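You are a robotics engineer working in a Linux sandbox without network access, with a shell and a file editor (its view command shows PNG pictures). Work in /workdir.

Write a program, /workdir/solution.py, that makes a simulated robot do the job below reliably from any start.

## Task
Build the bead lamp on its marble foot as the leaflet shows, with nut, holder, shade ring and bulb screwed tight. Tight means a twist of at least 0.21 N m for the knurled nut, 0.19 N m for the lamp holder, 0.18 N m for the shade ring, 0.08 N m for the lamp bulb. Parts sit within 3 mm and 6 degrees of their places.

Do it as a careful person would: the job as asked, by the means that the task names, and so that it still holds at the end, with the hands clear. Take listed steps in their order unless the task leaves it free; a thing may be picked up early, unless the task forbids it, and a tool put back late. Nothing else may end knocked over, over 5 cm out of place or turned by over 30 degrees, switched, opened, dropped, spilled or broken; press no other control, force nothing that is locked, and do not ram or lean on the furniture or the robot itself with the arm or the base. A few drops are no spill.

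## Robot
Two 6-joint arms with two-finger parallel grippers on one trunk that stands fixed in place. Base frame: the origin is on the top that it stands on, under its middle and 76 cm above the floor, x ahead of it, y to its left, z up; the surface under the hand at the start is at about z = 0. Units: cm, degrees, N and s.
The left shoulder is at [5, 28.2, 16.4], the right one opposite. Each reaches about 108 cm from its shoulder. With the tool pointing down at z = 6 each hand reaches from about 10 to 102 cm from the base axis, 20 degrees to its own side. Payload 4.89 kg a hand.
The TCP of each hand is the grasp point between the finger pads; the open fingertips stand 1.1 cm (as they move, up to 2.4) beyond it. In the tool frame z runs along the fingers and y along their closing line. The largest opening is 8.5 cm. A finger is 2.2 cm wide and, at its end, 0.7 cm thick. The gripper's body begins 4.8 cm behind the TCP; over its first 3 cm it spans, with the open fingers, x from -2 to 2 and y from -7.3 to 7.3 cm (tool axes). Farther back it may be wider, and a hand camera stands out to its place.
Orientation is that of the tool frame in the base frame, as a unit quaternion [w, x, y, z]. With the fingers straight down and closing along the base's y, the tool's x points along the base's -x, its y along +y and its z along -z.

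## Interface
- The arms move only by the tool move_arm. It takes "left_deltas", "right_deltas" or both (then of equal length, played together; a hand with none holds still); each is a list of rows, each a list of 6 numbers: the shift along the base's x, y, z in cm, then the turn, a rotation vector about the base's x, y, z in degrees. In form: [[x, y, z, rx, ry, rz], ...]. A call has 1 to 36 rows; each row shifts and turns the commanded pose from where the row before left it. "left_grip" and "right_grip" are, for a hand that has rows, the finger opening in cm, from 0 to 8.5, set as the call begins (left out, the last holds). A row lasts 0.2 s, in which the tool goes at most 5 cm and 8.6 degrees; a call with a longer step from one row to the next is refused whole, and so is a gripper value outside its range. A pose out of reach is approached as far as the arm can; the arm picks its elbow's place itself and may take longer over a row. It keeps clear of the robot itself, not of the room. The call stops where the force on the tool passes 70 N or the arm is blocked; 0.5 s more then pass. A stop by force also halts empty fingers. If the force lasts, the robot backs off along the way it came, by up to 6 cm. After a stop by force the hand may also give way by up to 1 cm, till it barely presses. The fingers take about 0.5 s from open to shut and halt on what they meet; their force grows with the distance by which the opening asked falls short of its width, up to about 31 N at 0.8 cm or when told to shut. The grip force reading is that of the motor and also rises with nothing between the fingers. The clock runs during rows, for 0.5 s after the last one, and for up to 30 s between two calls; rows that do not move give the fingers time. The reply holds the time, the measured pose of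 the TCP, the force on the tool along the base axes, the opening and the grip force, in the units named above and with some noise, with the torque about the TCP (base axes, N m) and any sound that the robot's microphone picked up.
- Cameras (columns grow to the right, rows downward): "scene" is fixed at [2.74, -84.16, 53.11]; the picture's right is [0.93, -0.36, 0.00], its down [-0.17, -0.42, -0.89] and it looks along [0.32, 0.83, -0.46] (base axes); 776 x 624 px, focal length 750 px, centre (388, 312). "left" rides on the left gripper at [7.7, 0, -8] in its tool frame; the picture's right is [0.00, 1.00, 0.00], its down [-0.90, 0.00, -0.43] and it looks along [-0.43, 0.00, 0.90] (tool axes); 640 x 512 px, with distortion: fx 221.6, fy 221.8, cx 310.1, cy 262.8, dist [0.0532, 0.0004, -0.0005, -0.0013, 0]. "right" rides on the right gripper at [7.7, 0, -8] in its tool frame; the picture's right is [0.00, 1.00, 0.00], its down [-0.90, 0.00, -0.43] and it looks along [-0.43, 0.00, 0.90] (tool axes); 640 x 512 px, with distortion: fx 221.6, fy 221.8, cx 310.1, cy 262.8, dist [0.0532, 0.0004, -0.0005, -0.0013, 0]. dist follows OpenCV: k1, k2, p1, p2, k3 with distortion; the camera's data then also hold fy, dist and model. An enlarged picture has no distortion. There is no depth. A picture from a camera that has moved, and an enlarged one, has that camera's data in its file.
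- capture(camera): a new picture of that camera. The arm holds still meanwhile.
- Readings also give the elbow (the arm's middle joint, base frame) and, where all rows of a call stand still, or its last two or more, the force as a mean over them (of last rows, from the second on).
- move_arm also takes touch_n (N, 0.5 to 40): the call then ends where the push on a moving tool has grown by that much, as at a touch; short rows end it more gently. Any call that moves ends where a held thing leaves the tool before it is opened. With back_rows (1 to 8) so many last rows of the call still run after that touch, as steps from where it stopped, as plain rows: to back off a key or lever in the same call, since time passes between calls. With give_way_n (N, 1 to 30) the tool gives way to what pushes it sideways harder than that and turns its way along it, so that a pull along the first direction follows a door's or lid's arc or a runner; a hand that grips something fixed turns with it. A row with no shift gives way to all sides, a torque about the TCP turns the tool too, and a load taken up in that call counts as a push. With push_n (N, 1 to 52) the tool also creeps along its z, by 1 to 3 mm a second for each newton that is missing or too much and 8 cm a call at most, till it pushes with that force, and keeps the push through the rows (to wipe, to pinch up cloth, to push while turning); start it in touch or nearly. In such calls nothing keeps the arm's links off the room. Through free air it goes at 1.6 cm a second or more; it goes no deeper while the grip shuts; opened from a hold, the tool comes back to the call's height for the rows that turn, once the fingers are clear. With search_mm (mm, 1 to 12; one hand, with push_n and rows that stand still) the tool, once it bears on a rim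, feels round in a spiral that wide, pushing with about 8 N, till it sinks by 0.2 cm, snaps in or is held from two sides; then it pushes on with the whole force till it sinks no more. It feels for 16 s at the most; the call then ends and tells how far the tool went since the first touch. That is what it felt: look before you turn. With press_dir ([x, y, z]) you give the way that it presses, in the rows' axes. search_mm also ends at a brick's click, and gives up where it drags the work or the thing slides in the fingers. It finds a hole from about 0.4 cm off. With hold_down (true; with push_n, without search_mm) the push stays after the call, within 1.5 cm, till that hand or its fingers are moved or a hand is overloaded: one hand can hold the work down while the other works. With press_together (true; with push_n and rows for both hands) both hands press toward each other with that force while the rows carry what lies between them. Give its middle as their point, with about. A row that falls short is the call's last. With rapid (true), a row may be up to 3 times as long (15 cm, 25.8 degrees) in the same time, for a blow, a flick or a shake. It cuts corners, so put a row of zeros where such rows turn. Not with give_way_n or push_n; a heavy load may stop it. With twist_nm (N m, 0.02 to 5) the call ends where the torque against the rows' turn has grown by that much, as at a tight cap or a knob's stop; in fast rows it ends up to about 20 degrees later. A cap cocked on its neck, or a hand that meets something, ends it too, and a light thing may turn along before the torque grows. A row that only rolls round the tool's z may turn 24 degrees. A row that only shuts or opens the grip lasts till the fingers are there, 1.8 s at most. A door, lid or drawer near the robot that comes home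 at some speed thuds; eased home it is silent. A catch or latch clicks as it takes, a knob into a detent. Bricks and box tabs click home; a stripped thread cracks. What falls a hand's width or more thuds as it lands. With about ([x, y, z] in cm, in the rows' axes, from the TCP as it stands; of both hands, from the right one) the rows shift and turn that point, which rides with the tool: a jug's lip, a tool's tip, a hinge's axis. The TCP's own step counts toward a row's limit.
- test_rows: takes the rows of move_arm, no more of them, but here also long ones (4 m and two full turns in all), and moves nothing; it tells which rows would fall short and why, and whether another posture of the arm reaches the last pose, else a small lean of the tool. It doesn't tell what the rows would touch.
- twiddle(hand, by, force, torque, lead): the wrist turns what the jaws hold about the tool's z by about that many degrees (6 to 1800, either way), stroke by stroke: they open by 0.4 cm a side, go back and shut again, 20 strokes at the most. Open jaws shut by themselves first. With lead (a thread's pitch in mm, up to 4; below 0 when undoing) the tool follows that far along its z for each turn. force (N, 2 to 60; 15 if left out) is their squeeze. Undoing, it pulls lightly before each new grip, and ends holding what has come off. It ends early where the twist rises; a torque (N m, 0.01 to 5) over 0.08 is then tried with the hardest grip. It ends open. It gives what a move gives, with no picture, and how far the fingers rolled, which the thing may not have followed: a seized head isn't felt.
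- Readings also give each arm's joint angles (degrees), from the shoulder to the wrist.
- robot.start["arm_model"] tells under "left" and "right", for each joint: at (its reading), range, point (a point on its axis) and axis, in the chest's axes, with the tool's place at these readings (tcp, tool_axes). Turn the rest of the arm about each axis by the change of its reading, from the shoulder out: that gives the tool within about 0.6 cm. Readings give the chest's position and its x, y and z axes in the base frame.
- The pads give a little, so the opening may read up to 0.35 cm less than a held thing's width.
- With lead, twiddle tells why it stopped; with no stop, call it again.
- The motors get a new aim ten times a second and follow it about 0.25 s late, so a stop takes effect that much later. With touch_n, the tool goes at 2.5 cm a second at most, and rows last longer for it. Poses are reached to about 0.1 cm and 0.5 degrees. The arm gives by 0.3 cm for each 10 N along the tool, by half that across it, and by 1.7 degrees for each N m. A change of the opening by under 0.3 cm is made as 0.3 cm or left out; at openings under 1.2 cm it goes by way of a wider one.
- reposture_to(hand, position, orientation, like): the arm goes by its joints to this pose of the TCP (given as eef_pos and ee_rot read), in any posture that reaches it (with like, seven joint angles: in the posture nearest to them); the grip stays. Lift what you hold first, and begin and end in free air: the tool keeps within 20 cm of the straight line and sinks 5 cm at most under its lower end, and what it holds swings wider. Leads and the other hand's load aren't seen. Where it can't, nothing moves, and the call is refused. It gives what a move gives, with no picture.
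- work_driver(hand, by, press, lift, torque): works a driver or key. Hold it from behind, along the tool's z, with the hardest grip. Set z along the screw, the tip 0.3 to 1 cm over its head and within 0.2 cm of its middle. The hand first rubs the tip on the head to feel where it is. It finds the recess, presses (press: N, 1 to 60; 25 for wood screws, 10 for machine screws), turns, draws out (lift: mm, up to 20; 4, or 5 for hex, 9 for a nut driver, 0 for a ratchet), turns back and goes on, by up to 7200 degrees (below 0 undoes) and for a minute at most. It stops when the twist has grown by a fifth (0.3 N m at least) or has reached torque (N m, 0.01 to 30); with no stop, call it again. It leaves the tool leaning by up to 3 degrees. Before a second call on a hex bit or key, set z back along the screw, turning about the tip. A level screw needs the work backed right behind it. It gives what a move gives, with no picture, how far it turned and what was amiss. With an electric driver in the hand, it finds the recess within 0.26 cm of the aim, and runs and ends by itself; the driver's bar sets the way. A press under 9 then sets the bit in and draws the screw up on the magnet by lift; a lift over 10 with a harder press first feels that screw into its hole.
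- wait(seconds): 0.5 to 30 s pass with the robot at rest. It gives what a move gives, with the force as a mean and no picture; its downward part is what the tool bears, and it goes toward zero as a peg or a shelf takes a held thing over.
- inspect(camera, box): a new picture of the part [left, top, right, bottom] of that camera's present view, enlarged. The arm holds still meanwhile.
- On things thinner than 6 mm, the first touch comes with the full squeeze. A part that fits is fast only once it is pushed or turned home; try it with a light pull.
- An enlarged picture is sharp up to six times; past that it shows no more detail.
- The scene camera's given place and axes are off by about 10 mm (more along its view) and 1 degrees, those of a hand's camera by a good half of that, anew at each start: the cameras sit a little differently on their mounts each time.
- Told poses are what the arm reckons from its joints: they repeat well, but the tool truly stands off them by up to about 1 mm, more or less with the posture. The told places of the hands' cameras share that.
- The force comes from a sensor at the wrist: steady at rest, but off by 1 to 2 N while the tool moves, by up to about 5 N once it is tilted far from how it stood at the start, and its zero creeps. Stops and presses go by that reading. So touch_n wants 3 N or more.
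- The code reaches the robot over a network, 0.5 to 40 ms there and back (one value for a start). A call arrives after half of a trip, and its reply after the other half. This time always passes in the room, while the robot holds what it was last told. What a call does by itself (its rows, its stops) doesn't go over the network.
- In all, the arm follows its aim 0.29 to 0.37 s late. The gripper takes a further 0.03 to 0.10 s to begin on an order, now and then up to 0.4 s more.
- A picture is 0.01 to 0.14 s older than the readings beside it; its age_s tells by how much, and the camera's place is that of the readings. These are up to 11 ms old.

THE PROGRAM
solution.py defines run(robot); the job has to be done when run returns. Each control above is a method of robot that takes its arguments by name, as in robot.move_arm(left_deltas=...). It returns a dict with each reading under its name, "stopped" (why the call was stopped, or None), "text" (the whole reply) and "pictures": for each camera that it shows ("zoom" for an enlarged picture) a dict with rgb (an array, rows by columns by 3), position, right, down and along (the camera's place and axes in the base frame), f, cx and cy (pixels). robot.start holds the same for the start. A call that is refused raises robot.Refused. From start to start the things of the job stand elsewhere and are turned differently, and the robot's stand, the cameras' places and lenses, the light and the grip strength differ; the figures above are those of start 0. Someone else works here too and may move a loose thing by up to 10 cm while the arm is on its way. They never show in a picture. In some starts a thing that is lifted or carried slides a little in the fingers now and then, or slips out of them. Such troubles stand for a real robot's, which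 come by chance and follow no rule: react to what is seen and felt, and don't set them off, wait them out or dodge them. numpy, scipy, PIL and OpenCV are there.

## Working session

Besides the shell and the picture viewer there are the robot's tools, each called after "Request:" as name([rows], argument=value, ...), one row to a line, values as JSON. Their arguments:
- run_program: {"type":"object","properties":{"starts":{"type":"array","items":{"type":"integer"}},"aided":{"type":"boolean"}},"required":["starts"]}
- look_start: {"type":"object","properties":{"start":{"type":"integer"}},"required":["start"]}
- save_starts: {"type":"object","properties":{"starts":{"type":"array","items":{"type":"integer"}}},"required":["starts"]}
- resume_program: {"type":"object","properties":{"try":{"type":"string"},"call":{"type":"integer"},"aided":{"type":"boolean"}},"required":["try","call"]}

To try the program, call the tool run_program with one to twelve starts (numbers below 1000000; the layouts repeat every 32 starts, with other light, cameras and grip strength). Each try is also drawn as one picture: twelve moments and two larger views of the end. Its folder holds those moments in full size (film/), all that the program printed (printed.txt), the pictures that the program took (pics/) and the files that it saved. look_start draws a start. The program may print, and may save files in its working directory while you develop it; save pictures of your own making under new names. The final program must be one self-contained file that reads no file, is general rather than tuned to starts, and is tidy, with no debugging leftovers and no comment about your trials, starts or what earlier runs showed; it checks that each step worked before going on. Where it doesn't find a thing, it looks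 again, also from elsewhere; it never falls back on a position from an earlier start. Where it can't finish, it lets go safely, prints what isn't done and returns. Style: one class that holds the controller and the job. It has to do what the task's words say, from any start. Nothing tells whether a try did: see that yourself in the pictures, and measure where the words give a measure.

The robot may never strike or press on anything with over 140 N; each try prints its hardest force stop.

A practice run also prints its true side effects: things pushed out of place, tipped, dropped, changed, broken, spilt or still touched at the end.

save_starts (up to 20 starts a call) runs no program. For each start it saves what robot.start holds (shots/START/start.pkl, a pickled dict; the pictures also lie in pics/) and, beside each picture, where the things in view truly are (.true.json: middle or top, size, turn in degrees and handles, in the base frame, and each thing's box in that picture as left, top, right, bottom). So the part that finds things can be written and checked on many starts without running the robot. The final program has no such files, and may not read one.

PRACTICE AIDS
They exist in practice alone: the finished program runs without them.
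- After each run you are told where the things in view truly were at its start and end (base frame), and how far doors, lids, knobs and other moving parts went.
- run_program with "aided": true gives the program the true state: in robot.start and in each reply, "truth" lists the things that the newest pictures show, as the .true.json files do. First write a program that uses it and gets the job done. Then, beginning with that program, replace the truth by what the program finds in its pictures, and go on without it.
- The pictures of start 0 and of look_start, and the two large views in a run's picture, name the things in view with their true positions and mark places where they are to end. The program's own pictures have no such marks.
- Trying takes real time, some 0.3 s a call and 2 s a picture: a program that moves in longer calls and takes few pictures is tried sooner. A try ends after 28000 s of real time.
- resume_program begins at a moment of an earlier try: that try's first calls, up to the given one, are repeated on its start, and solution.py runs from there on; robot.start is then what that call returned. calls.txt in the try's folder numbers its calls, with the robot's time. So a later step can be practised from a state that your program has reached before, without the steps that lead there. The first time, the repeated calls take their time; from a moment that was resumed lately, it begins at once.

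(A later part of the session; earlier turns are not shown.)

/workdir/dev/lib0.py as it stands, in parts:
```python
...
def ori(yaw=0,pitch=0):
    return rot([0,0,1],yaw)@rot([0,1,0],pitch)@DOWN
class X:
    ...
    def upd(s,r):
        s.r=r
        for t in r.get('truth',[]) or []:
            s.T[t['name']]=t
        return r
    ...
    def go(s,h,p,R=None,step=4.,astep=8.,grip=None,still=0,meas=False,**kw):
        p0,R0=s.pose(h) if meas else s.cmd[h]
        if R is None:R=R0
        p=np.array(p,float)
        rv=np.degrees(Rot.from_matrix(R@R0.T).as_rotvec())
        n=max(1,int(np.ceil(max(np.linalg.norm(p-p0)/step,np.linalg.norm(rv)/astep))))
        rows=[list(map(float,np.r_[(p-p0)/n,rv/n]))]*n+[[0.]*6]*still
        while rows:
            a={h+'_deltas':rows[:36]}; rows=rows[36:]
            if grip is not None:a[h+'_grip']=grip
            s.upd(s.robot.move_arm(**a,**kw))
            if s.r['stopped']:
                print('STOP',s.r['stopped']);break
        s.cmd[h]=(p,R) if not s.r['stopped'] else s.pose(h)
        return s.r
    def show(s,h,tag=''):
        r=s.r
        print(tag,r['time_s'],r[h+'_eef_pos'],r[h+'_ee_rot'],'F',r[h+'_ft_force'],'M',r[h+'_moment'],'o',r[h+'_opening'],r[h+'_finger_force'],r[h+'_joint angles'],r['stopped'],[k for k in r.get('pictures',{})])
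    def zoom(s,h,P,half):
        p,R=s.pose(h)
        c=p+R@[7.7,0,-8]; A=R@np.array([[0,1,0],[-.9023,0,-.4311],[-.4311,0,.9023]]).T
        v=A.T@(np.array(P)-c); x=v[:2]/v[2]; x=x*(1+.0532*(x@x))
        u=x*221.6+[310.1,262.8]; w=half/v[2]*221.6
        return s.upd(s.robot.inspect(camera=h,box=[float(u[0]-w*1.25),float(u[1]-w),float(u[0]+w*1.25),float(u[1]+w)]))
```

```bash
cd /workdir; head -c 2200 runs/005_start5/printed.txt; ls runs/005_start5/pics | grep png | tr '\n' ' '; python3 -c "
from PIL import Image
import glob
f=sorted(glob.glob('runs/005_start5/pics/*zoom*.png'))
W=Image.new('RGB',(512*4,410*3))
for i,x in enumerate(f): W.paste(Image.open(x).resize((512,410)),(512*(i%4),410*(i//4)))
W.save('/tmp/a.png')"
```

```text
 1.7 [34.98, -25.05, 31.97] [0.002, 0.0, 1.0, 0.0] F [0.5, 0.1, 0.4] M [-0.01, 0.06, 0.02] o 8.52 0.2 [6.8, -25.7, 0.0, 113.6, 88.1, 90.1, 6.9] None []
time_s: 1.7
left_eef_pos: [63.81, 24.64, 24.81]
left_ee_rot: [0.0, 0.002, 1.0, 0.002]
left_ft_force: [0.1, -0.1, -0.3]
left_moment: [0.01, 0.02, 0.0]
left_opening: 8.52
left_finger_force: 0.0
left_joint angles: [4.0, 14.5, 0.0, 88.0, 102.5, 90.2, 3.8]
left_elbow: [16.6, 40.6, 57.51]
right_eef_pos: [34.98, -25.05, 31.97]
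right_ee_rot: [0.002, 0.0, 1.0, 0.0]
right_ft_force: [0.5, 0.1, 0.4]
right_moment: [-0.01, 0.06, 0.02]
right_opening: 8.52
right_finger_force: 0.2
right_joint angles: [6.8, -25.7, 0.0, 113.6, 88.1, 90.1, 6.9]
right_elbow: [-12.41, -43.49, 54.72]
right joints allow a turn about the tool's z of: [160.0, -180.0]
chest position: [-0.0, -0.0, 16.4]
chest axes: [[1.0, -0.0001, 0.0], [0.0001, 1.0, 0.0], [0.0, 0.0, 1.0]] 1.276473045349121
taken 1.8552510738372803
 3.5 [29.95, -5.04, 29.96] [0.001, 0.0, 1.0, -0.002] F [0.4, -0.7, -0.7] M [0.1, 0.06, 0.03] o 8.52 0.1 [39.4, -9.5, 0.0, 105.5, 96.0, 90.2, 39.5] None []
 4.6 [29.98, -12.07, 29.99] [0.0, 0.001, 1.0, 0.003] F [0.2, -0.5, -0.6] M [0.04, 0.05, 0.03] o 8.52 0.0 [30.7, -18.2, 0.0, 112.0, 93.9, 89.8, 30.7] None []
lamp collar 6.4 [37.73, -9.9, 14.96] [0.0, 0.0, 1.0, 0.0] F [-0.3, 0.3, -0.5] M [-0.07, -0.04, 0.03] o 8.52 0.1 [28.1, -1.0, 0.0, 121.2, 120.2, 90.0, 28.1] None []
9.44 times; it has an f, cx and cy of its own 8.036911725997925
shade ring 8.1 [22.59, -11.25, 14.97] [0.001, 0.0, 1.0, 0.0] F [1.1, -0.4, 0.2] M [0.06, 0.15, 0.04] o 8.52 0.0 [39.1, -17.4, 0.0, 134.4, 117.1, 90.0, 39.2] None []
9.86 times; it has an f, cx and cy of its own 9.721980810165405
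oak bead 9.3 [23.48, -18.63, 14.97] [0.0, 0.0, 1.0, 0.001] F [0.4, 0.6, -0.5] M [-0.09, 0.07, 0.04] o 8.52 0.0 [25.8, -28.9, 0.0, 140.5, 111.6, 89.9, 25.8] None []
6.91 times; it has an f, cx and cy of its own 11.098178148269653
lamp bulb 10.8 [30.0, -10.14, 15.0] [0.0, 0.0, 1.0, 0.0] F [-0.1, -0.7, -0.7] M [0.09, 0.0, 0.01] o 8.52 0.1 [33.4, -9.0, 0.0, 128.3, 119.3, 90.0, 33.4] None []
6.49 times; it has an f, cx and cy of its own 12.63142704963684
shade lid 12.2 [36.94, -19.05, 14.99] [0.0,000_left.png 000_right.png 000_scene.png 002_right.png 004_right.png 008_zoom.png 010_zoom.png 012_zoom.png 014_zoom.png 017_zoom.png 019_zoom.png 021_zoom.png 025_zoom.png 027_zoom.png 029_zoom.png 032_zoom.png 034_zoom.png 
```

View /tmp/a.png

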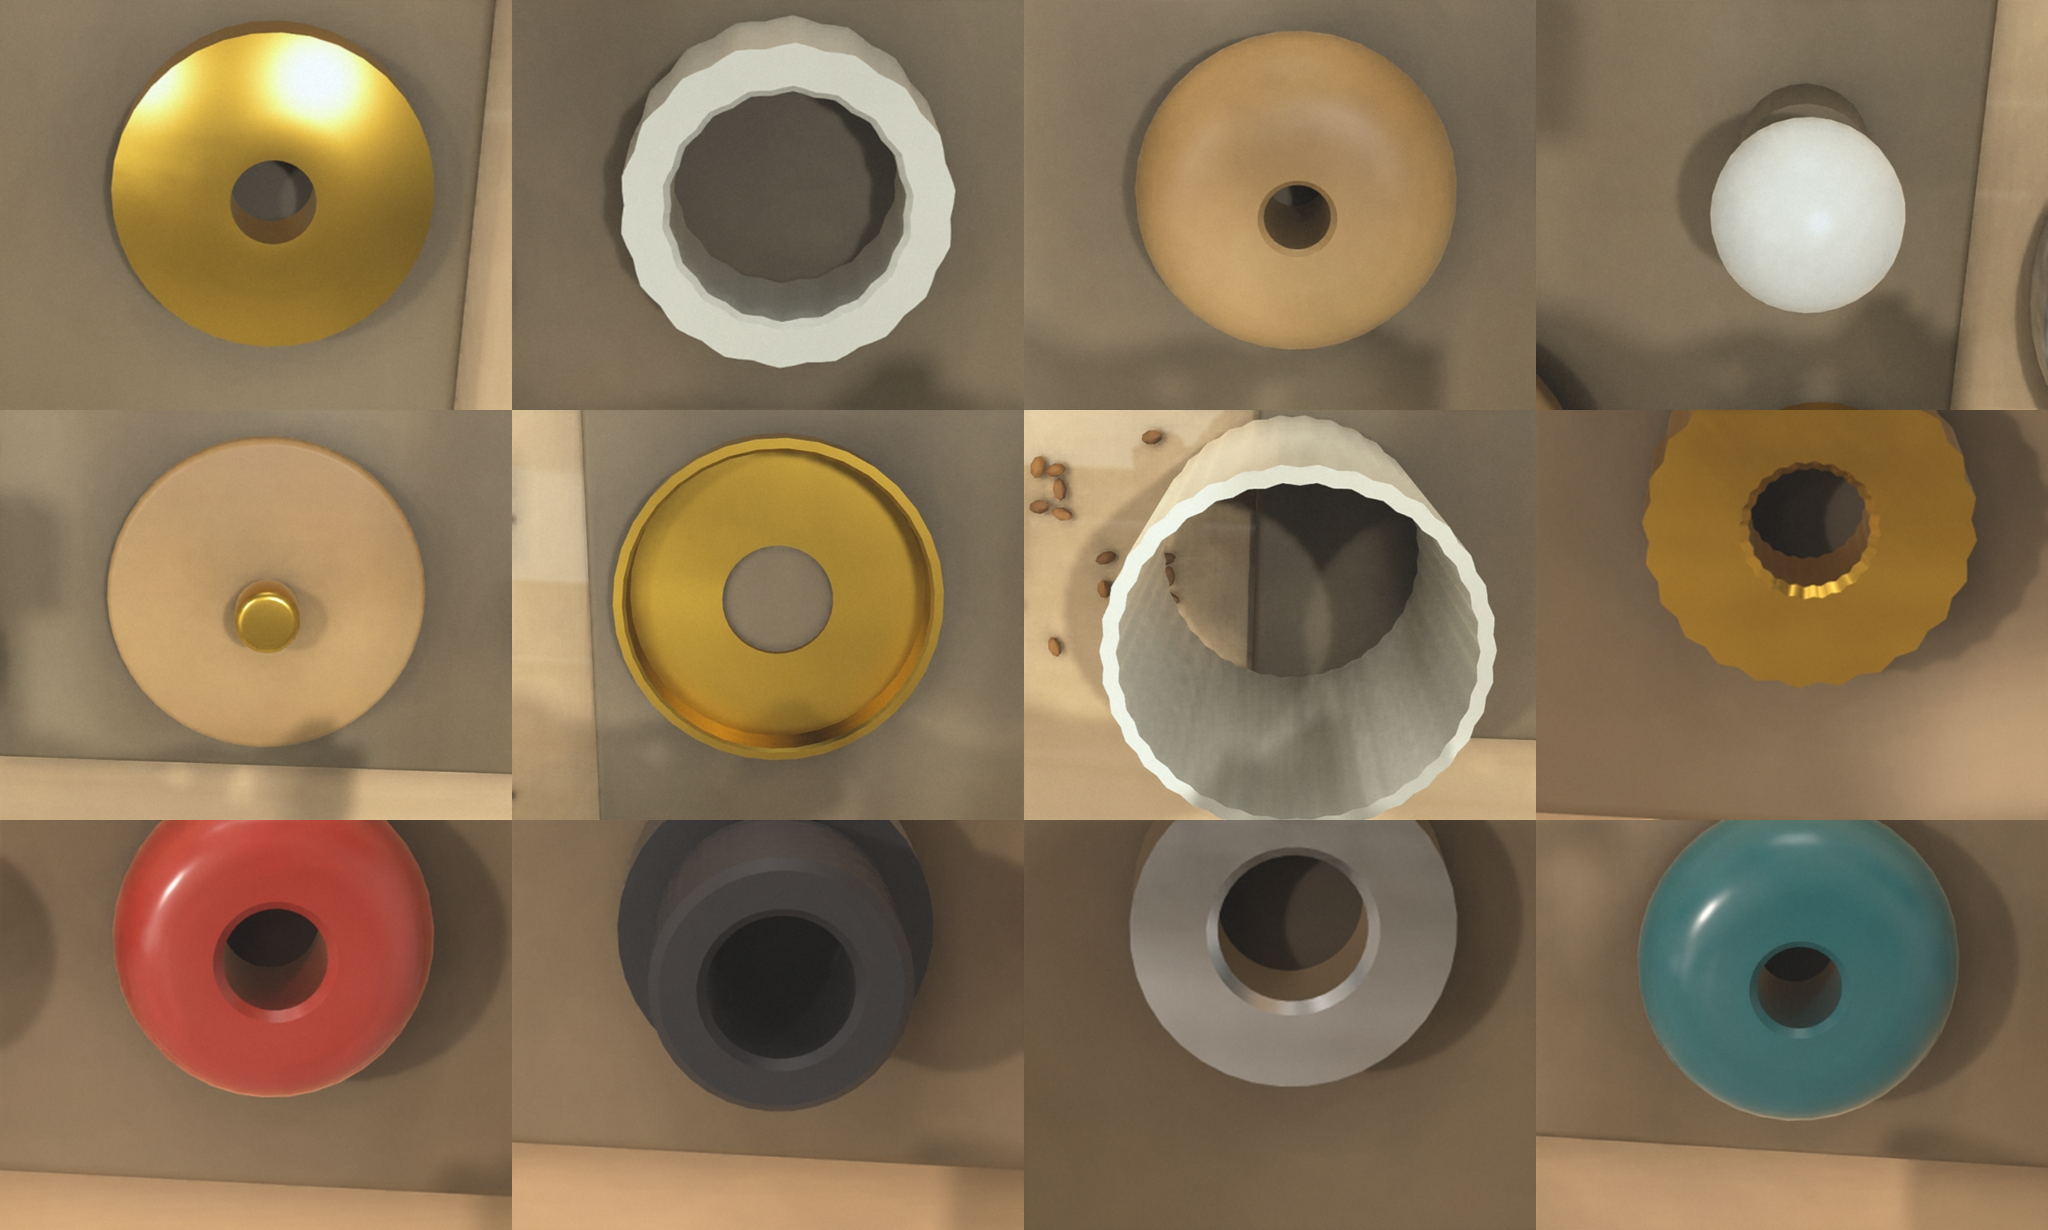

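```bash
cd /workdir; python3 -c "
from PIL import Image
W=Image.new('RGB',(1280,512))
W.paste(Image.open('runs/005_start5/pics/002_right.png'),(0,0));W.paste(Image.open('runs/005_start5/pics/004_right.png'),(640,0))
W.save('/tmp/a.png')"; cat runs/005_start5/calls.txt | tail -16; cat runs/005_start5/pics/008_zoom.json
```

```text
15 12.3 s inspect
16 14.1 s move_arm
17 14.1 s inspect
18 15.8 s move_arm
19 15.8 s inspect
20 18.4 s move_arm
21 20.2 s move_arm
22 20.2 s inspect
23 21.5 s move_arm
24 21.5 s inspect
25 22.7 s move_arm
26 22.7 s inspect
27 24.6 s move_arm
28 24.6 s inspect
29 25.8 s move_arm
30 25.9 s inspect
{"position": [29.94, -9.88, 23.02], "right": [0.0018, 1.0, 0.0005], "down": [0.9028, -0.0019, 0.43], "along": [0.43, -0.0003, -0.9028], "f": 2093.0, "cx": 310.5, "cy": 561.7, "age_s": 0.056}
```

View /tmp/a.png

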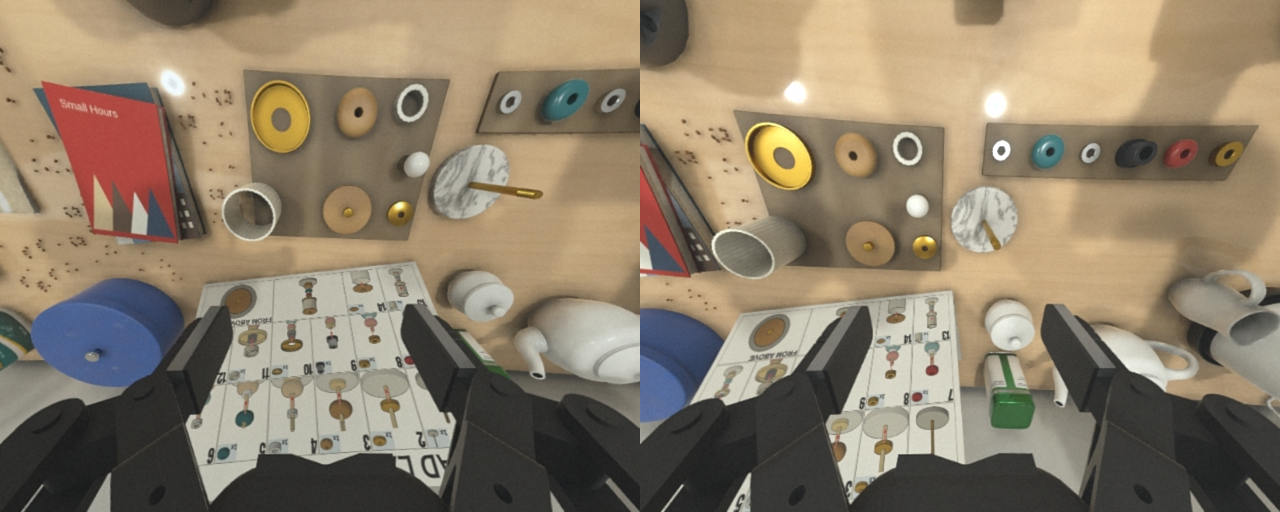

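```bash
cd /workdir/dev; cat > e2.py <<'E'
def run(robot):
    x=X(robot); h='right'
    x.go(h,[35,-25,32],ori(0))
    x.go(h,[28,-8,25],ori(0))
    z=x.zoom(h,[32.2,.2,6],9); print([t for t in z['truth']])
    x.go(h,[24,0,20],ori(0,-35))
    z=x.zoom(h,[32.2,.2,7],8)
    z=x.zoom(h,[32.2,.2,12],2.5)
    x.go(h,[34,18,22],ori(0))
    for o in (8.5,7,5.5,4,2.5,1.3,0):
        x.go(h,[36,18,4],grip=o,still=3)
        x.go(h,[36,18,0],step=.1,touch_n=3); x.show(h,o)
        x.upd(robot.wait(seconds=.5)); x.show(h,'  w')
    print(x.r['text'])
    x.go(h,[36,18,20],grip=3)
    x.go(h,[32.2,.2,20])
    x.go(h,[32.2,.2,11],still=2); x.show(h,'at rod')
    x.go(h,[32.2,.2,11],grip=0,still=5); x.show(h,'grip rod')
    for i in range(4):
        x.go(h,[32.2,.2,11+.2*(i+1)],still=3); x.show(h,'lift')
    x.go(h,[32.2,.2,11],still=3); x.show(h,'down')
    for i in range(3):
        x.go(h,[32.2,.2,11],ori(-5*(i+1)),still=3); x.show(h,'turn')
    x.go(h,[32.2,.2,11],grip=4,still=3)
    x.go(h,[32.2,.2,20])
    z=x.zoom(h,[32.2,.2,6],7); print([t for t in z['truth']])
E
cat lib0.py e2.py > ../solution.py
```

```text
(no output)
```

Request:
run_program(starts=[5], aided=true)

```text
start 5: the program crashed; ended at 5 s after 5 calls; force stops 0; side effects: none; picture: runs/006_start5/film.png
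truly, at the start (base frame, cm): lamp collar middle [36.7, -9.8, 1.4], turned -93.0 degrees; oak bead middle [22.5, -18.6, 2.1], turned -33.0 degrees; lamp spacer middle [22.6, 14.8, 1.3], turned -93.0 degrees; teal bead middle [22.2, 8.6, 1.9], turned -93.0 degrees; lamp spacer middle [21.9, 2.1, 1.3], turned -93.0 degrees; red bead middle [23.2, 26.7, 1.7], turned -93.0 degrees; shade dish middle [23.0, -29.3, 1.4], turned -93.0 degrees; opal shade middle [35.2, -34.0, 4.5], turned -145.0 degrees; shade lid middle [35.9, -19.0, 2.2], turned -93.0 degrees; knurled nut middle [23.5, 32.9, 1.3], turned -93.0 degrees; lamp holder middle [22.9, 20.6, 2.4], turned -93.0 degrees; shade ring middle [21.6, -11.2, 1.6], turned -93.0 degrees; lamp bulb middle [29.0, -10.1, 3.6], turned -93.0 degrees; teapot lid middle [59.5, 25.7, 12.9], turned 107.0 degrees; teapot middle [59.6, 25.4, 5.9], turned 107.0 degrees; lid middle [66.6, 6.0, 10.7], turned 87.0 degrees
truly, at the end (base frame, cm): lamp collar middle [36.7, -9.8, 1.4], turned -93.0 degrees; oak bead middle [22.5, -18.6, 2.1], turned -33.0 degrees; lamp spacer middle [22.6, 14.8, 1.3], turned -93.0 degrees; teal bead middle [22.2, 8.6, 1.9], turned -93.0 degrees; lamp spacer middle [21.9, 2.1, 1.3], turned -93.0 degrees; red bead middle [23.2, 26.7, 1.7], turned -93.0 degrees; shade dish middle [23.0, -29.3, 1.4], turned -93.0 degrees; opal shade middle [35.2, -34.0, 4.5], turned -145.0 degrees; shade lid middle [35.9, -19.0, 2.2], turned -93.0 degrees; knurled nut middle [23.5, 32.9, 1.3], turned -93.0 degrees; lamp holder middle [22.9, 20.6, 2.4], turned -93.0 degrees; shade ring middle [21.6, -11.2, 1.6], turned -93.0 degrees; lamp bulb middle [29.0, -10.1, 3.6], turned -93.0 degrees; teapot lid middle [59.5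, 25.7, 12.9], turned 107.0 degrees; teapot middle [59.6, 25.4, 5.9], turned 107.0 degrees; lamp foot middle [32.2, 0.2, 6.6], turned -93.0 degrees
': 'oak bead', 'centre': [22.5, -18.6, 2.1], 'size': [5.6, 5.6, 2.6], 'yaw': -33.0, 'tilt': 0, 'foot_top_z': [0.8, 3.4]}, {'name': 'lamp spacer', 'centre': [22.6, 14.8, 1.3], 'size': [2.4, 2.3, 0.9], 'yaw': -93.0, 'tilt': 0, 'foot_top_z': [0.8, 1.7]}, {'name': 'teal bead', 'centre': [22.2, 8.6, 1.9], 'size': [4.4, 4.4, 2.2], 'yaw': -93.0, 'tilt': 0, 'foot_top_z': [0.8, 3.0]}, {'name': 'lamp spacer', 'centre': [21.9, 2.1, 1.3], 'size': [2.4, 2.3, 0.9], 'yaw': -93.0, 'tilt': 0, 'foot_top_z': [0.8, 1.7]}, {'name': 'red bead', 'centre': [23.2, 26.7, 1.7], 'size': [3.5, 3.5, 1.7], 'yaw': -93.0, 'tilt': 0, 'foot_top_z': [0.8, 2.5]}, {'name': 'shade dish', 'centre': [23.0, -29.3, 1.4], 'size': [8.3, 8.3, 1.2], 'yaw': -93.0, 'tilt': 0, 'foot_top_z': [0.8, 2.0]}, {'name': 'opal shade', 'centre': [35.2, -34.0, 4.5], 'size': [7.5, 7.5, 7.4], 'yaw': -145.0, 'tilt': 0, 'foot_top_z': [0.8, 8.2]}, {'name': 'shade lid', 'centre': [35.9, -19.0, 2.2], 'size': [8.2, 8.2, 2.7], 'yaw': -93.0, 'tilt': 0, 'foot_top_z': [0.8, 3.5]}, {'name': 'knurled nut', 'centre': [23.5, 32.9, 1.3], 'size': [2.9, 2.8, 1.0], 'yaw': -93.0, 'tilt': 0, 'foot_top_z': [0.8, 1.8]}, {'name': 'lamp holder', 'centre': [22.9, 20.6, 2.4], 'size': [3.6, 3.6, 3.2], 'yaw': -93.0, 'tilt': 0, 'foot_top_z': [0.8, 4.0]}, {'name': 'shade ring', 'centre': [21.6, -11.2, 1.6], 'size': [4.0, 4.0, 1.6], 'yaw': -93.0, 'tilt': 0, 'foot_top_z': [0.8, 2.4]}, {'name': 'lamp bulb', 'centre': [29.0, -10.1, 3.6], 'size': [3.2, 3.2, 5.6], 'yaw': -93.0, 'tilt': 0, 'foot_top_z': [0.8, 6.4]}, {'name': 'teapot lid', 'centre': [59.5, 25.7, 12.9], 'size': [8.6, 8.6, 4.0], 'yaw': 107.0, 'tilt': 0, 'foot_top_z':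 [10.9, 14.9], 'handles': [[59.5, 25.7, 14.5]]}, {'name': 'teapot', 'centre': [59.6, 25.4, 5.9], 'size': [25.3, 14.0, 11.9], 'yaw': 107.0, 'tilt': 0, 'foot_top_z': [0.0, 11.9], 'handles': [[56.0, 36.9, 6.8]]}, {'name': 'lid', 'centre': [66.6, 6.0, 10.7], 'size': [8.2, 8.2, 1.8], 'yaw': 87.0, 'tilt': 0, 'foot_top_z': [9.8, 11.6]}]
Traceback (most recent call last):
  File "solution.py", line 53, in run
    z=x.zoom(h,[32.2,.2,12],2.5)
  File "solution.py", line 41, in zoom
    p,R=s.pose(h)
        ~~~~~~^^^
  File "solution.py", line 20, in pose
    q=s.r[h+'_ee_rot']
      ~~~^^^^^^^^^^^^^
KeyError: 'right_ee_rot'
```

```bash
cd /workdir; d=$(ls -d runs/* | tail -1); grep -v '^left\|^chest' $d/printed.txt | cut -c1-900; python3 -c "
from PIL import Image
import glob
f=sorted(glob.glob('$d/pics/*zoom*.png'))
W=Image.new('RGB',(640*3,512))
for i,x in enumerate(f[:3]): W.paste(Image.open(x),(640*(i%3),0))
W.save('/tmp/a.png')"
```

```text
[{'name': 'lamp collar', 'centre': [36.7, -9.8, 1.4], 'size': [4.2, 4.2, 1.1], 'yaw': -93.0, 'tilt': 0, 'foot_top_z': [0.8, 1.9]}, {'name': 'oak bead', 'centre': [22.5, -18.6, 2.1], 'size': [5.6, 5.6, 2.6], 'yaw': -33.0, 'tilt': 0, 'foot_top_z': [0.8, 3.4]}, {'name': 'lamp spacer', 'centre': [22.6, 14.8, 1.3], 'size': [2.4, 2.3, 0.9], 'yaw': -93.0, 'tilt': 0, 'foot_top_z': [0.8, 1.7]}, {'name': 'teal bead', 'centre': [22.2, 8.6, 1.9], 'size': [4.4, 4.4, 2.2], 'yaw': -93.0, 'tilt': 0, 'foot_top_z': [0.8, 3.0]}, {'name': 'lamp spacer', 'centre': [21.9, 2.1, 1.3], 'size': [2.4, 2.3, 0.9], 'yaw': -93.0, 'tilt': 0, 'foot_top_z': [0.8, 1.7]}, {'name': 'red bead', 'centre': [23.2, 26.7, 1.7], 'size': [3.5, 3.5, 1.7], 'yaw': -93.0, 'tilt': 0, 'foot_top_z': [0.8, 2.5]}, {'name': 'shade dish', 'centre': [23.0, -29.3, 1.4], 'size': [8.3, 8.3, 1.2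], 'yaw': -93.0, 'tilt': 0, 'foot_top_z': [0.8, 2.0]}
Traceback (most recent call last):
  File "solution.py", line 53, in run
    z=x.zoom(h,[32.2,.2,12],2.5)
  File "solution.py", line 41, in zoom
    p,R=s.pose(h)
        ~~~~~~^^^
  File "solution.py", line 20, in pose
    q=s.r[h+'_ee_rot']
      ~~~^^^^^^^^^^^^^
KeyError: 'right_ee_rot'
```

View /tmp/a.png

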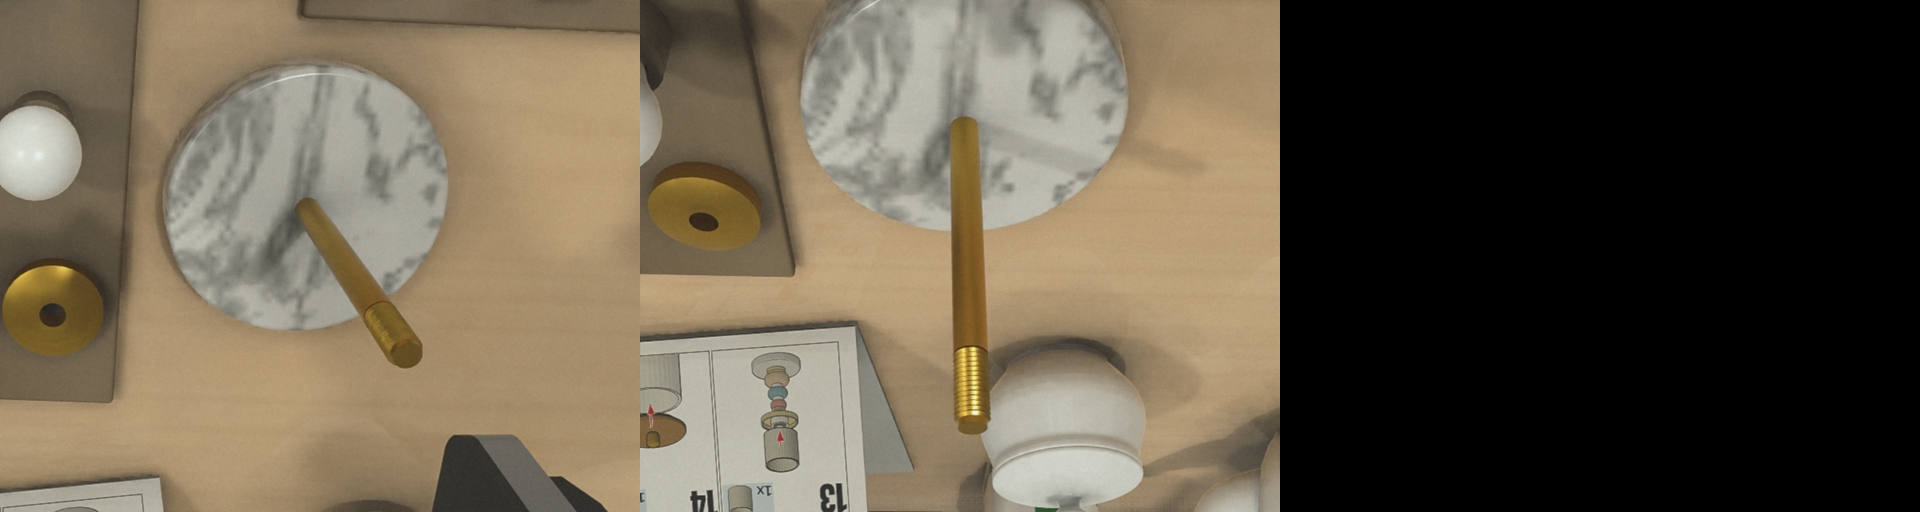

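```bash
cd /workdir/dev; python3 - <<'E'
s=open('lib0.py').read()
s=s.replace("        s.r=r\n        for t","        if 'right_ee_rot' in r: s.r=r\n        for t")
open('lib0.py','w').write(s)
s=open('e2.py').read()
s=s.replace("print([t for t in z['truth']])","print([t for t in robot.capture(camera=h)['truth'] if 'foot' in t['name'] or 'board' in t['name']])")
s+="    print(' '*1500)\n"
open('e2.py','w').write(s)
E
cat lib0.py e2.py > ../solution.py
```

```text
(no output)
```

Request:
run_program(starts=[5], aided=true)

```text
start 5: the program ran to its end; ended at 81 s after 45 calls; force stops 0; side effects: none; picture: runs/007_start5/film.png
truly, at the start (base frame, cm): lamp collar middle [36.7, -9.8, 1.4], turned -93.0 degrees; oak bead middle [22.5, -18.6, 2.1], turned -33.0 degrees; lamp spacer middle [22.6, 14.8, 1.3], turned -93.0 degrees; teal bead middle [22.2, 8.6, 1.9], turned -93.0 degrees; lamp spacer middle [21.9, 2.1, 1.3], turned -93.0 degrees; red bead middle [23.2, 26.7, 1.7], turned -93.0 degrees; shade dish middle [23.0, -29.3, 1.4], turned -93.0 degrees; opal shade middle [35.2, -34.0, 4.5], turned -145.0 degrees; shade lid middle [35.9, -19.0, 2.2], turned -93.0 degrees; knurled nut middle [23.5, 32.9, 1.3], turned -93.0 degrees; lamp holder middle [22.9, 20.6, 2.4], turned -93.0 degrees; shade ring middle [21.6, -11.2, 1.6], turned -93.0 degrees; lamp bulb middle [29.0, -10.1, 3.6], turned -93.0 degrees; teapot lid middle [59.5, 25.7, 12.9], turned 107.0 degrees; teapot middle [59.6, 25.4, 5.9], turned 107.0 degrees; lid middle [66.6, 6.0, 10.7], turned 87.0 degrees
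truly, at the end (base frame, cm): lamp collar middle [36.7, -9.8, 1.4], turned -93.0 degrees; oak bead middle [22.5, -18.6, 2.1], turned -33.0 degrees; lamp spacer middle [22.6, 14.8, 1.3], turned -93.0 degrees; teal bead middle [22.2, 8.6, 1.9], turned -93.0 degrees; lamp spacer middle [21.9, 2.1, 1.3], turned -93.0 degrees; red bead middle [23.2, 26.7, 1.7], turned -93.0 degrees; shade dish middle [23.0, -29.3, 1.4], turned -93.0 degrees; opal shade middle [35.2, -34.0, 4.5], turned -145.0 degrees; shade lid middle [35.9, -19.0, 2.2], turned -93.0 degrees; knurled nut middle [23.5, 32.9, 1.3], turned -93.0 degrees; lamp holder middle [22.9, 20.6, 2.4], turned -93.0 degrees; shade ring middle [21.6, -11.2, 1.6], turned -93.0 degrees; lamp bulb middle [29.0, -10.1, 3.6], turned -93.0 degrees; teapot lid middle [59.5, 25.7, 12.9], turned 107.0 degrees; lamp foot middle [32.2, 0.2, 6.6], turned -100.0 degrees; teapot middle [59.6, 25.4, 5.9], turned 107.0 degrees
, 0.01] o 0.99 38.0 [42.5, 8.2, 0.0, 117.5, 125.6, 90.0, 42.5] None []
lift 72.5 [32.22, 0.22, 11.64] [0.0, 0.0, 1.0, 0.0] F [0.3, -0.1, -6.5] M [0.0, 0.05, 0.02] o 0.99 38.3 [42.5, 8.0, 0.0, 117.3, 125.2, 90.0, 42.5] None []
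down 73.9 [32.19, 0.14, 10.99] [-0.001, 0.0, 1.0, 0.0] F [-1.1, -0.8, 0.0] M [-0.14, 0.02, -0.04] o 0.99 38.8 [42.5, 8.4, 0.0, 117.9, 126.2, 90.0, 42.4] None []
turn 75.3 [32.23, 0.18, 10.99] [0.0, 0.043, 0.999, 0.0] F [0.7, 0.0, -0.9] M [0.1, -0.06, 0.11] o 0.99 38.5 [42.5, 8.5, 0.0, 117.9, 126.3, 90.0, 47.4] None []
turn 76.7 [32.22, 0.18, 10.99] [0.001, 0.088, 0.996, 0.0] F [0.4, -0.4, 0.5] M [0.0, -0.04, 0.12] o 0.99 38.5 [42.5, 8.4, 0.0, 118.0, 126.5, 90.0, 52.6] None []
turn 78.2 [32.22, 0.18, 10.99] [0.0, 0.128, 0.992, 0.0] F [-0.1, -0.4, 0.2] M [0.1, 0.06, 0.14] o 0.99 38.9 [42.5, 8.4, 0.0, 117.9, 126.4, 90.0, 57.2] None []
[{'name': 'lamp foot', 'centre': [32.2, 0.2, 6.6], 'size': [11.0, 11.0, 13.1], 'yaw': -100.0, 'tilt': 0, 'foot_top_z': [0.0, 13.1]}]
```

```bash
cd /workdir; d=$(ls -d runs/* | tail -1); grep -v '^left\|^chest\|^right' $d/printed.txt | cut -c1-700| sed 's/\[[-0-9., ]*\] None \[\]//'
```

```text
[]
STOP stopped in row 32 (right hand): the force on the tool changed by as much as was asked; the commanded pose now lies on the row's line, as far along as the tool got
8.5 16.3 [36.03, 17.98, 1.08] [0.0, 0.0, 1.0, 0.0] F [0.5, -0.2, 0.0] M [0.07, 0.06, 0.04] o 8.52 0.3 [51.9, 37.0, 0.0, 92.7, 129.7, 90.0, 51.9] stopped in row 32 (right hand): the force on the tool changed by as much as was asked; the commanded pose now lies on the row's line, as far along as the tool got []
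  w 17.3 [36.03, 17.98, 1.08] [0.0, 0.0, 1.0, 0.0] F [0.2, -0.4, -0.3] M [0.09, 0.03, 0.03] o 8.52 0.1 
STOP stopped in row 26 (right hand): the force on the tool changed by as much as was asked; the commanded pose now lies on the row's line, as far along as the tool got
7 24.6 [36.05, 18.03, 1.61] [0.0, 0.0, 1.0, 0.0] F [0.7, -0.2, 0.3] M [0.0, 0.1, 0.01] o 7.05 0.1 [51.9, 36.6, 0.0, 92.5, 129.1, 90.0, 51.9] stopped in row 26 (right hand): the force on the tool changed by as much as was asked; the commanded pose now lies on the row's line, as far along as the tool got []
  w 25.6 [36.05, 18.03, 1.61] [0.0, 0.0, 1.0, 0.0] F [0.9, -0.2, 0.2] M [0.01, 0.13, 0.02] o 7.05 0.1 
STOP stopped in row 22 (right hand): the force on the tool changed by as much as was asked; the commanded pose now lies on the row's line, as far along as the tool got
5.5 32.0 [35.94, 17.99, 2.0] [0.0, 0.0, 1.0, 0.0] F [0.6, 0.0, -0.1] M [-0.01, 0.09, 0.02] o 5.52 0.1 [51.9, 36.2, 0.0, 92.5, 128.7, 90.0, 51.9] stopped in row 22 (right hand): the force on the tool changed by as much as was asked; the commanded pose now lies on the row's line, as far along as the tool got []
  w 33.0 [35.94, 17.99, 2.0] [0.0, 0.0, 1.0, 0.0] F [0.3, 0.1, -0.4] M [-0.03, 0.07, 0.03] o 5.52 0.0 
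STOP stopped in row 20 (right hand): the force on the tool changed by as much as was asked; the commanded pose now lies on the row's line, as far along as the tool got
4 38.9 [36.03, 17.93, 2.23] [0.0, 0.0, 1.0, 0.0] F [0.4, -0.1, 0.2] M [0.02, 0.05, 0.03] o 4.05 0.0 [51.9, 36.0, 0.0, 92.4, 128.4, 90.0, 51.9] stopped in row 20 (right hand): the force on the tool changed by as much as was asked; the commanded pose now lies on the row's line, as far along as the tool got []
  w 39.9 [36.03, 17.93, 2.23] [0.0, 0.0, 1.0, 0.0] F [0.4, -0.2, 0.0] M [0.01, 0.05, 0.03] o 4.05 0.1 
STOP stopped in row 18 (right hand): the force on the tool changed by as much as was asked; the commanded pose now lies on the row's line, as far along as the tool got
2.5 45.5 [36.0, 18.07, 2.39] [0.0, 0.0, 1.0, 0.0] F [1.0, -0.7, 0.5] M [0.08, 0.16, 0.04] o 2.52 0.1 [52.0, 36.0, 0.0, 92.1, 128.1, 90.0, 51.9] stopped in row 18 (right hand): the force on the tool changed by as much as was asked; the commanded pose now lies on the row's line, as far along as the tool got []
  w 46.6 [36.0, 18.07, 2.39] [0.0, 0.0, 1.0, 0.0] F [0.8, -0.5, 0.3] M [0.05, 0.13, 0.04] o 2.52 0.0 
STOP stopped in row 18 (right hand): the force on the tool changed by as much as was asked; the commanded pose now lies on the row's line, as far along as the tool got
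1.3 52.1 [35.96, 17.99, 2.43] [0.0, 0.0, 1.0, 0.0] F [0.9, -0.1, 0.0] M [-0.02, 0.15, 0.03] o 1.32 0.1 [51.9, 35.9, 0.0, 92.3, 128.1, 90.0, 51.9] stopped in row 18 (right hand): the force on the tool changed by as much as was asked; the commanded pose now lies on the row's line, as far along as the tool got []
  w 53.1 [35.96, 17.99, 2.43] [0.0, 0.0, 1.0, 0.0] F [0.7, 0.2, -0.1] M [-0.05, 0.13, 0.04] o 1.32 0.1 
STOP stopped in row 18 (right hand): the force on the tool changed by as much as was asked; the commanded pose now lies on the row's line, as far along as the tool got
0 58.7 [35.98, 18.0, 2.38] [0.0, 0.0, 1.0, -0.001] F [0.3, -0.8, 0.7] M [0.09, 0.06, 0.04] o 0.0 30.1 [51.9, 35.9, 0.0, 92.3, 128.1, 90.0, 51.9] stopped in row 18 (right hand): the force on the tool changed by as much as was asked; the commanded pose now lies on the row's line, as far along as the tool got []
  w 59.7 [35.98, 18.0, 2.38] [0.0, 0.0, 1.0, 0.0] F [0.4, -0.8, 0.5] M [0.08, 0.07, 0.04] o 0.0 30.0 
time_s: 59.7
at rod 64.7 [32.23, 0.12, 11.0] [0.0, 0.0, 1.0, 0.0] F [-0.2, 0.0, -0.2] M [0.0, -0.02, 0.02] o 3.0 0.0 
grip rod 66.8 [32.22, 0.13, 11.01] [0.0, 0.0, 1.0, 0.0] F [-1.0, 0.3, 0.4] M [0.15, 0.04, -0.03] o 0.99 38.9 
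lift 68.2 [32.22, 0.13, 11.03] [0.0, 0.0, 1.0, -0.001] F [0.0, -0.2, -5.9] M [0.03, 0.0, 0.02] o 0.99 38.7 
lift 69.6 [32.19, 0.17, 11.16] [0.0, 0.0, 1.0, 0.0] F [-0.2, -0.1, -6.0] M [0.02, -0.04, 0.02] o 0.99 39.2 
lift 71.0 [32.21, 0.21, 11.41] [0.0, 0.0, 1.0, 0.0] F [0.0, -0.7, -5.6] M [0.09, 0.02, 0.01] o 0.99 38.0 
lift 72.5 [32.22, 0.22, 11.64] [0.0, 0.0, 1.0, 0.0] F [0.3, -0.1, -6.5] M [0.0, 0.05, 0.02] o 0.99 38.3 
down 73.9 [32.19, 0.14, 10.99] [-0.001, 0.0, 1.0, 0.0] F [-1.1, -0.8, 0.0] M [-0.14, 0.02, -0.04] o 0.99 38.8 
turn 75.3 [32.23, 0.18, 10.99] [0.0, 0.043, 0.999, 0.0] F [0.7, 0.0, -0.9] M [0.1, -0.06, 0.11] o 0.99 38.5 
turn 76.7 [32.22, 0.18, 10.99] [0.001, 0.088, 0.996, 0.0] F [0.4, -0.4, 0.5] M [0.0, -0.04, 0.12] o 0.99 38.5 
turn 78.2 [32.22, 0.18, 10.99] [0.0, 0.128, 0.992, 0.0] F [-0.1, -0.4, 0.2] M [0.1, 0.06, 0.14] o 0.99 38.9 
[{'name': 'lamp foot', 'centre': [32.2, 0.2, 6.6], 'size': [11.0, 11.0, 13.1], 'yaw': -100.0, 'tilt': 0, 'foot_top_z': [0.0, 13.1]}]
                                                                                                                                                                                                                                                                                                                                                                                                                                                                                                                                                                                                                                                                                                                            
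```

```bash
cd /workdir/dev
cat >> lib0.py <<'E'
def tip(w): return float(np.interp(w,[0,1.3,2.5,4,5.5,7,8.5],[2.38,2.43,2.39,2.23,2.0,1.61,1.08]))
def short(r,h='right'):
    t=r['text']; extra=[l for l in t.split('\n') if not l.startswith(('left','right_','chest','time_s'))]
    return f"t{r['time_s']} p{r[h+'_eef_pos']} F{r[h+'_ft_force']} M{r[h+'_moment']} o{r[h+'_opening']}/{r[h+'_finger_force']} j6 {r[h+'_joint angles'][-1]} | {' '.join(extra)[:330]}"
X.show=lambda s,h,tag='':print(tag,short(s.r,h))
E
sed -i "s/print('STOP',s.r\['stopped'\]);break/break/" lib0.py
cat > e3.py <<'E'
def run(robot):
    x=X(robot); h='right'
    x.go(h,[35,-25,32],ori(0))
    T=robot.start['truth']
    F=np.array([32.2,.2])
    sp=[t for t in T if t['name']=='lamp spacer']
    N={t['name']:t for t in T}
    z=1.8
    for t,yaw in [(N['lamp collar'],0),(N['oak bead'],0),(sp[0],0),(N['teal bead'],0),(sp[1],0),(N['red bead'],0),(N['knurled nut'],0)]:
        c=t['centre']; w=t['size'][0]; H=t['size'][2]
        if c[1]>0: yaw=90
        tz=.8+.15+tip(w)
        x.go(h,[c[0],c[1],20],ori(yaw),grip=min(8.5,w+1.5))
        x.go(h,[c[0],c[1],tz+1]); x.go(h,[c[0],c[1],tz],still=1)
        x.go(h,[c[0],c[1],tz],grip=0,still=4); x.show(h,'grip '+t['name'])
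        off=tz-.8
        x.go(h,[c[0],c[1],20])
        x.go(h,[*F,13.1+off+1],ori(0),still=1); x.show(h,'over')
        x.zoom(h,[*F,14],3.5)
        end=max(z+off,13.1-4.4)
        x.go(h,[*F,end],step=.4,touch_n=3); x.show(h,'down')
        if t['name']=='knurled nut': break
        x.go(h,x.cmd[h][0],grip=w+1,still=3); x.show(h,'let go')
        x.go(h,[*F,20])
        z+=H
    print([t for t in robot.capture(camera=h)['truth']])
    print(' '*1500)
E
cat lib0.py e3.py > ../solution.py
```

```text
(no output)
```

Request:
run_program(starts=[5], aided=true)

```text
start 5: the program ran to its end; ended at 121 s after 70 calls; force stops 0; side effects: none; picture: runs/008_start5/film.png
truly, at the start (base frame, cm): lamp collar middle [36.7, -9.8, 1.4], turned -93.0 degrees; oak bead middle [22.5, -18.6, 2.1], turned -33.0 degrees; lamp spacer middle [22.6, 14.8, 1.3], turned -93.0 degrees; teal bead middle [22.2, 8.6, 1.9], turned -93.0 degrees; lamp spacer middle [21.9, 2.1, 1.3], turned -93.0 degrees; red bead middle [23.2, 26.7, 1.7], turned -93.0 degrees; shade dish middle [23.0, -29.3, 1.4], turned -93.0 degrees; opal shade middle [35.2, -34.0, 4.5], turned -145.0 degrees; shade lid middle [35.9, -19.0, 2.2], turned -93.0 degrees; knurled nut middle [23.5, 32.9, 1.3], turned -93.0 degrees; lamp holder middle [22.9, 20.6, 2.4], turned -93.0 degrees; shade ring middle [21.6, -11.2, 1.6], turned -93.0 degrees; lamp bulb middle [29.0, -10.1, 3.6], turned -93.0 degrees; teapot lid middle [59.5, 25.7, 12.9], turned 107.0 degrees; teapot middle [59.6, 25.4, 5.9], turned 107.0 degrees; lid middle [66.6, 6.0, 10.7], turned 87.0 degrees
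truly, at the end (base frame, cm): lamp collar middle [32.3, 0.2, 2.4], turned -95.0 degrees; oak bead middle [32.3, 0.2, 4.2], turned -36.0 degrees; lamp spacer middle [32.2, 0.2, 6.0], turned -177.0 degrees; teal bead middle [32.2, 0.2, 7.5], turned 174.0 degrees; lamp spacer middle [32.2, 0.3, 9.1], turned 178.0 degrees; red bead middle [23.3, 26.7, 1.7], turned -92.0 degrees; shade dish middle [23.0, -29.3, 1.4], turned -93.0 degrees; opal shade middle [35.2, -34.0, 4.5], turned -145.0 degrees; shade lid middle [35.9, -19.0, 2.2], turned -93.0 degrees; knurled nut middle [23.6, 33.0, 1.3], turned -93.0 degrees; lamp holder middle [23.9, 19.8, 2.4], turned -77.0 degrees; shade ring middle [21.6, -11.2, 1.6], turned -93.0 degrees; lamp bulb middle [29.0, -10.1, 3.6], turned -93.0 degrees; teapot lid middle [59.5, 25.7, 12.9], turned 107.0 degrees; lamp foot middle [32.2, 0.2, 6.6], turned -93.0 degrees; lamp shade board middle [29.7, -20.6, 1.2], turned -93.0 degrees
 -93.0, 'tilt': 0, 'foot_top_z': [0.8, 3.5]}, {'name': 'knurled nut', 'centre': [23.6, 33.0, 1.3], 'size': [2.9, 2.8, 1.0], 'yaw': -93.0, 'tilt': 0, 'foot_top_z': [0.8, 1.8]}, {'name': 'lamp holder', 'centre': [23.9, 19.8, 2.4], 'size': [3.6, 3.6, 3.2], 'yaw': -77.0, 'tilt': 0, 'foot_top_z': [0.8, 4.0]}, {'name': 'shade ring', 'centre': [21.6, -11.2, 1.6], 'size': [4.0, 4.0, 1.6], 'yaw': -93.0, 'tilt': 0, 'foot_top_z': [0.8, 2.4]}, {'name': 'lamp bulb', 'centre': [29.0, -10.1, 3.6], 'size': [3.2, 3.2, 5.6], 'yaw': -93.0, 'tilt': 0, 'foot_top_z': [0.8, 6.4]}, {'name': 'teapot lid', 'centre': [59.5, 25.7, 12.9], 'size': [8.6, 8.6, 4.0], 'yaw': 107.0, 'tilt': 0, 'foot_top_z': [10.9, 14.9], 'handles': [[59.5, 25.7, 14.5]]}, {'name': 'lamp foot', 'centre': [32.2, 0.2, 6.6], 'size': [11.0, 11.0, 13.1], 'yaw': -93.0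, 'tilt': 0, 'foot_top_z': [0.0, 13.1]}, {'name': 'lamp shade board', 'centre': [29.7, -20.6, 1.2], 'size': [28.0, 23.0, 2.4], 'yaw': -93.0, 'tilt': 0, 'foot_top_z': [0.0, 2.4]}]
```

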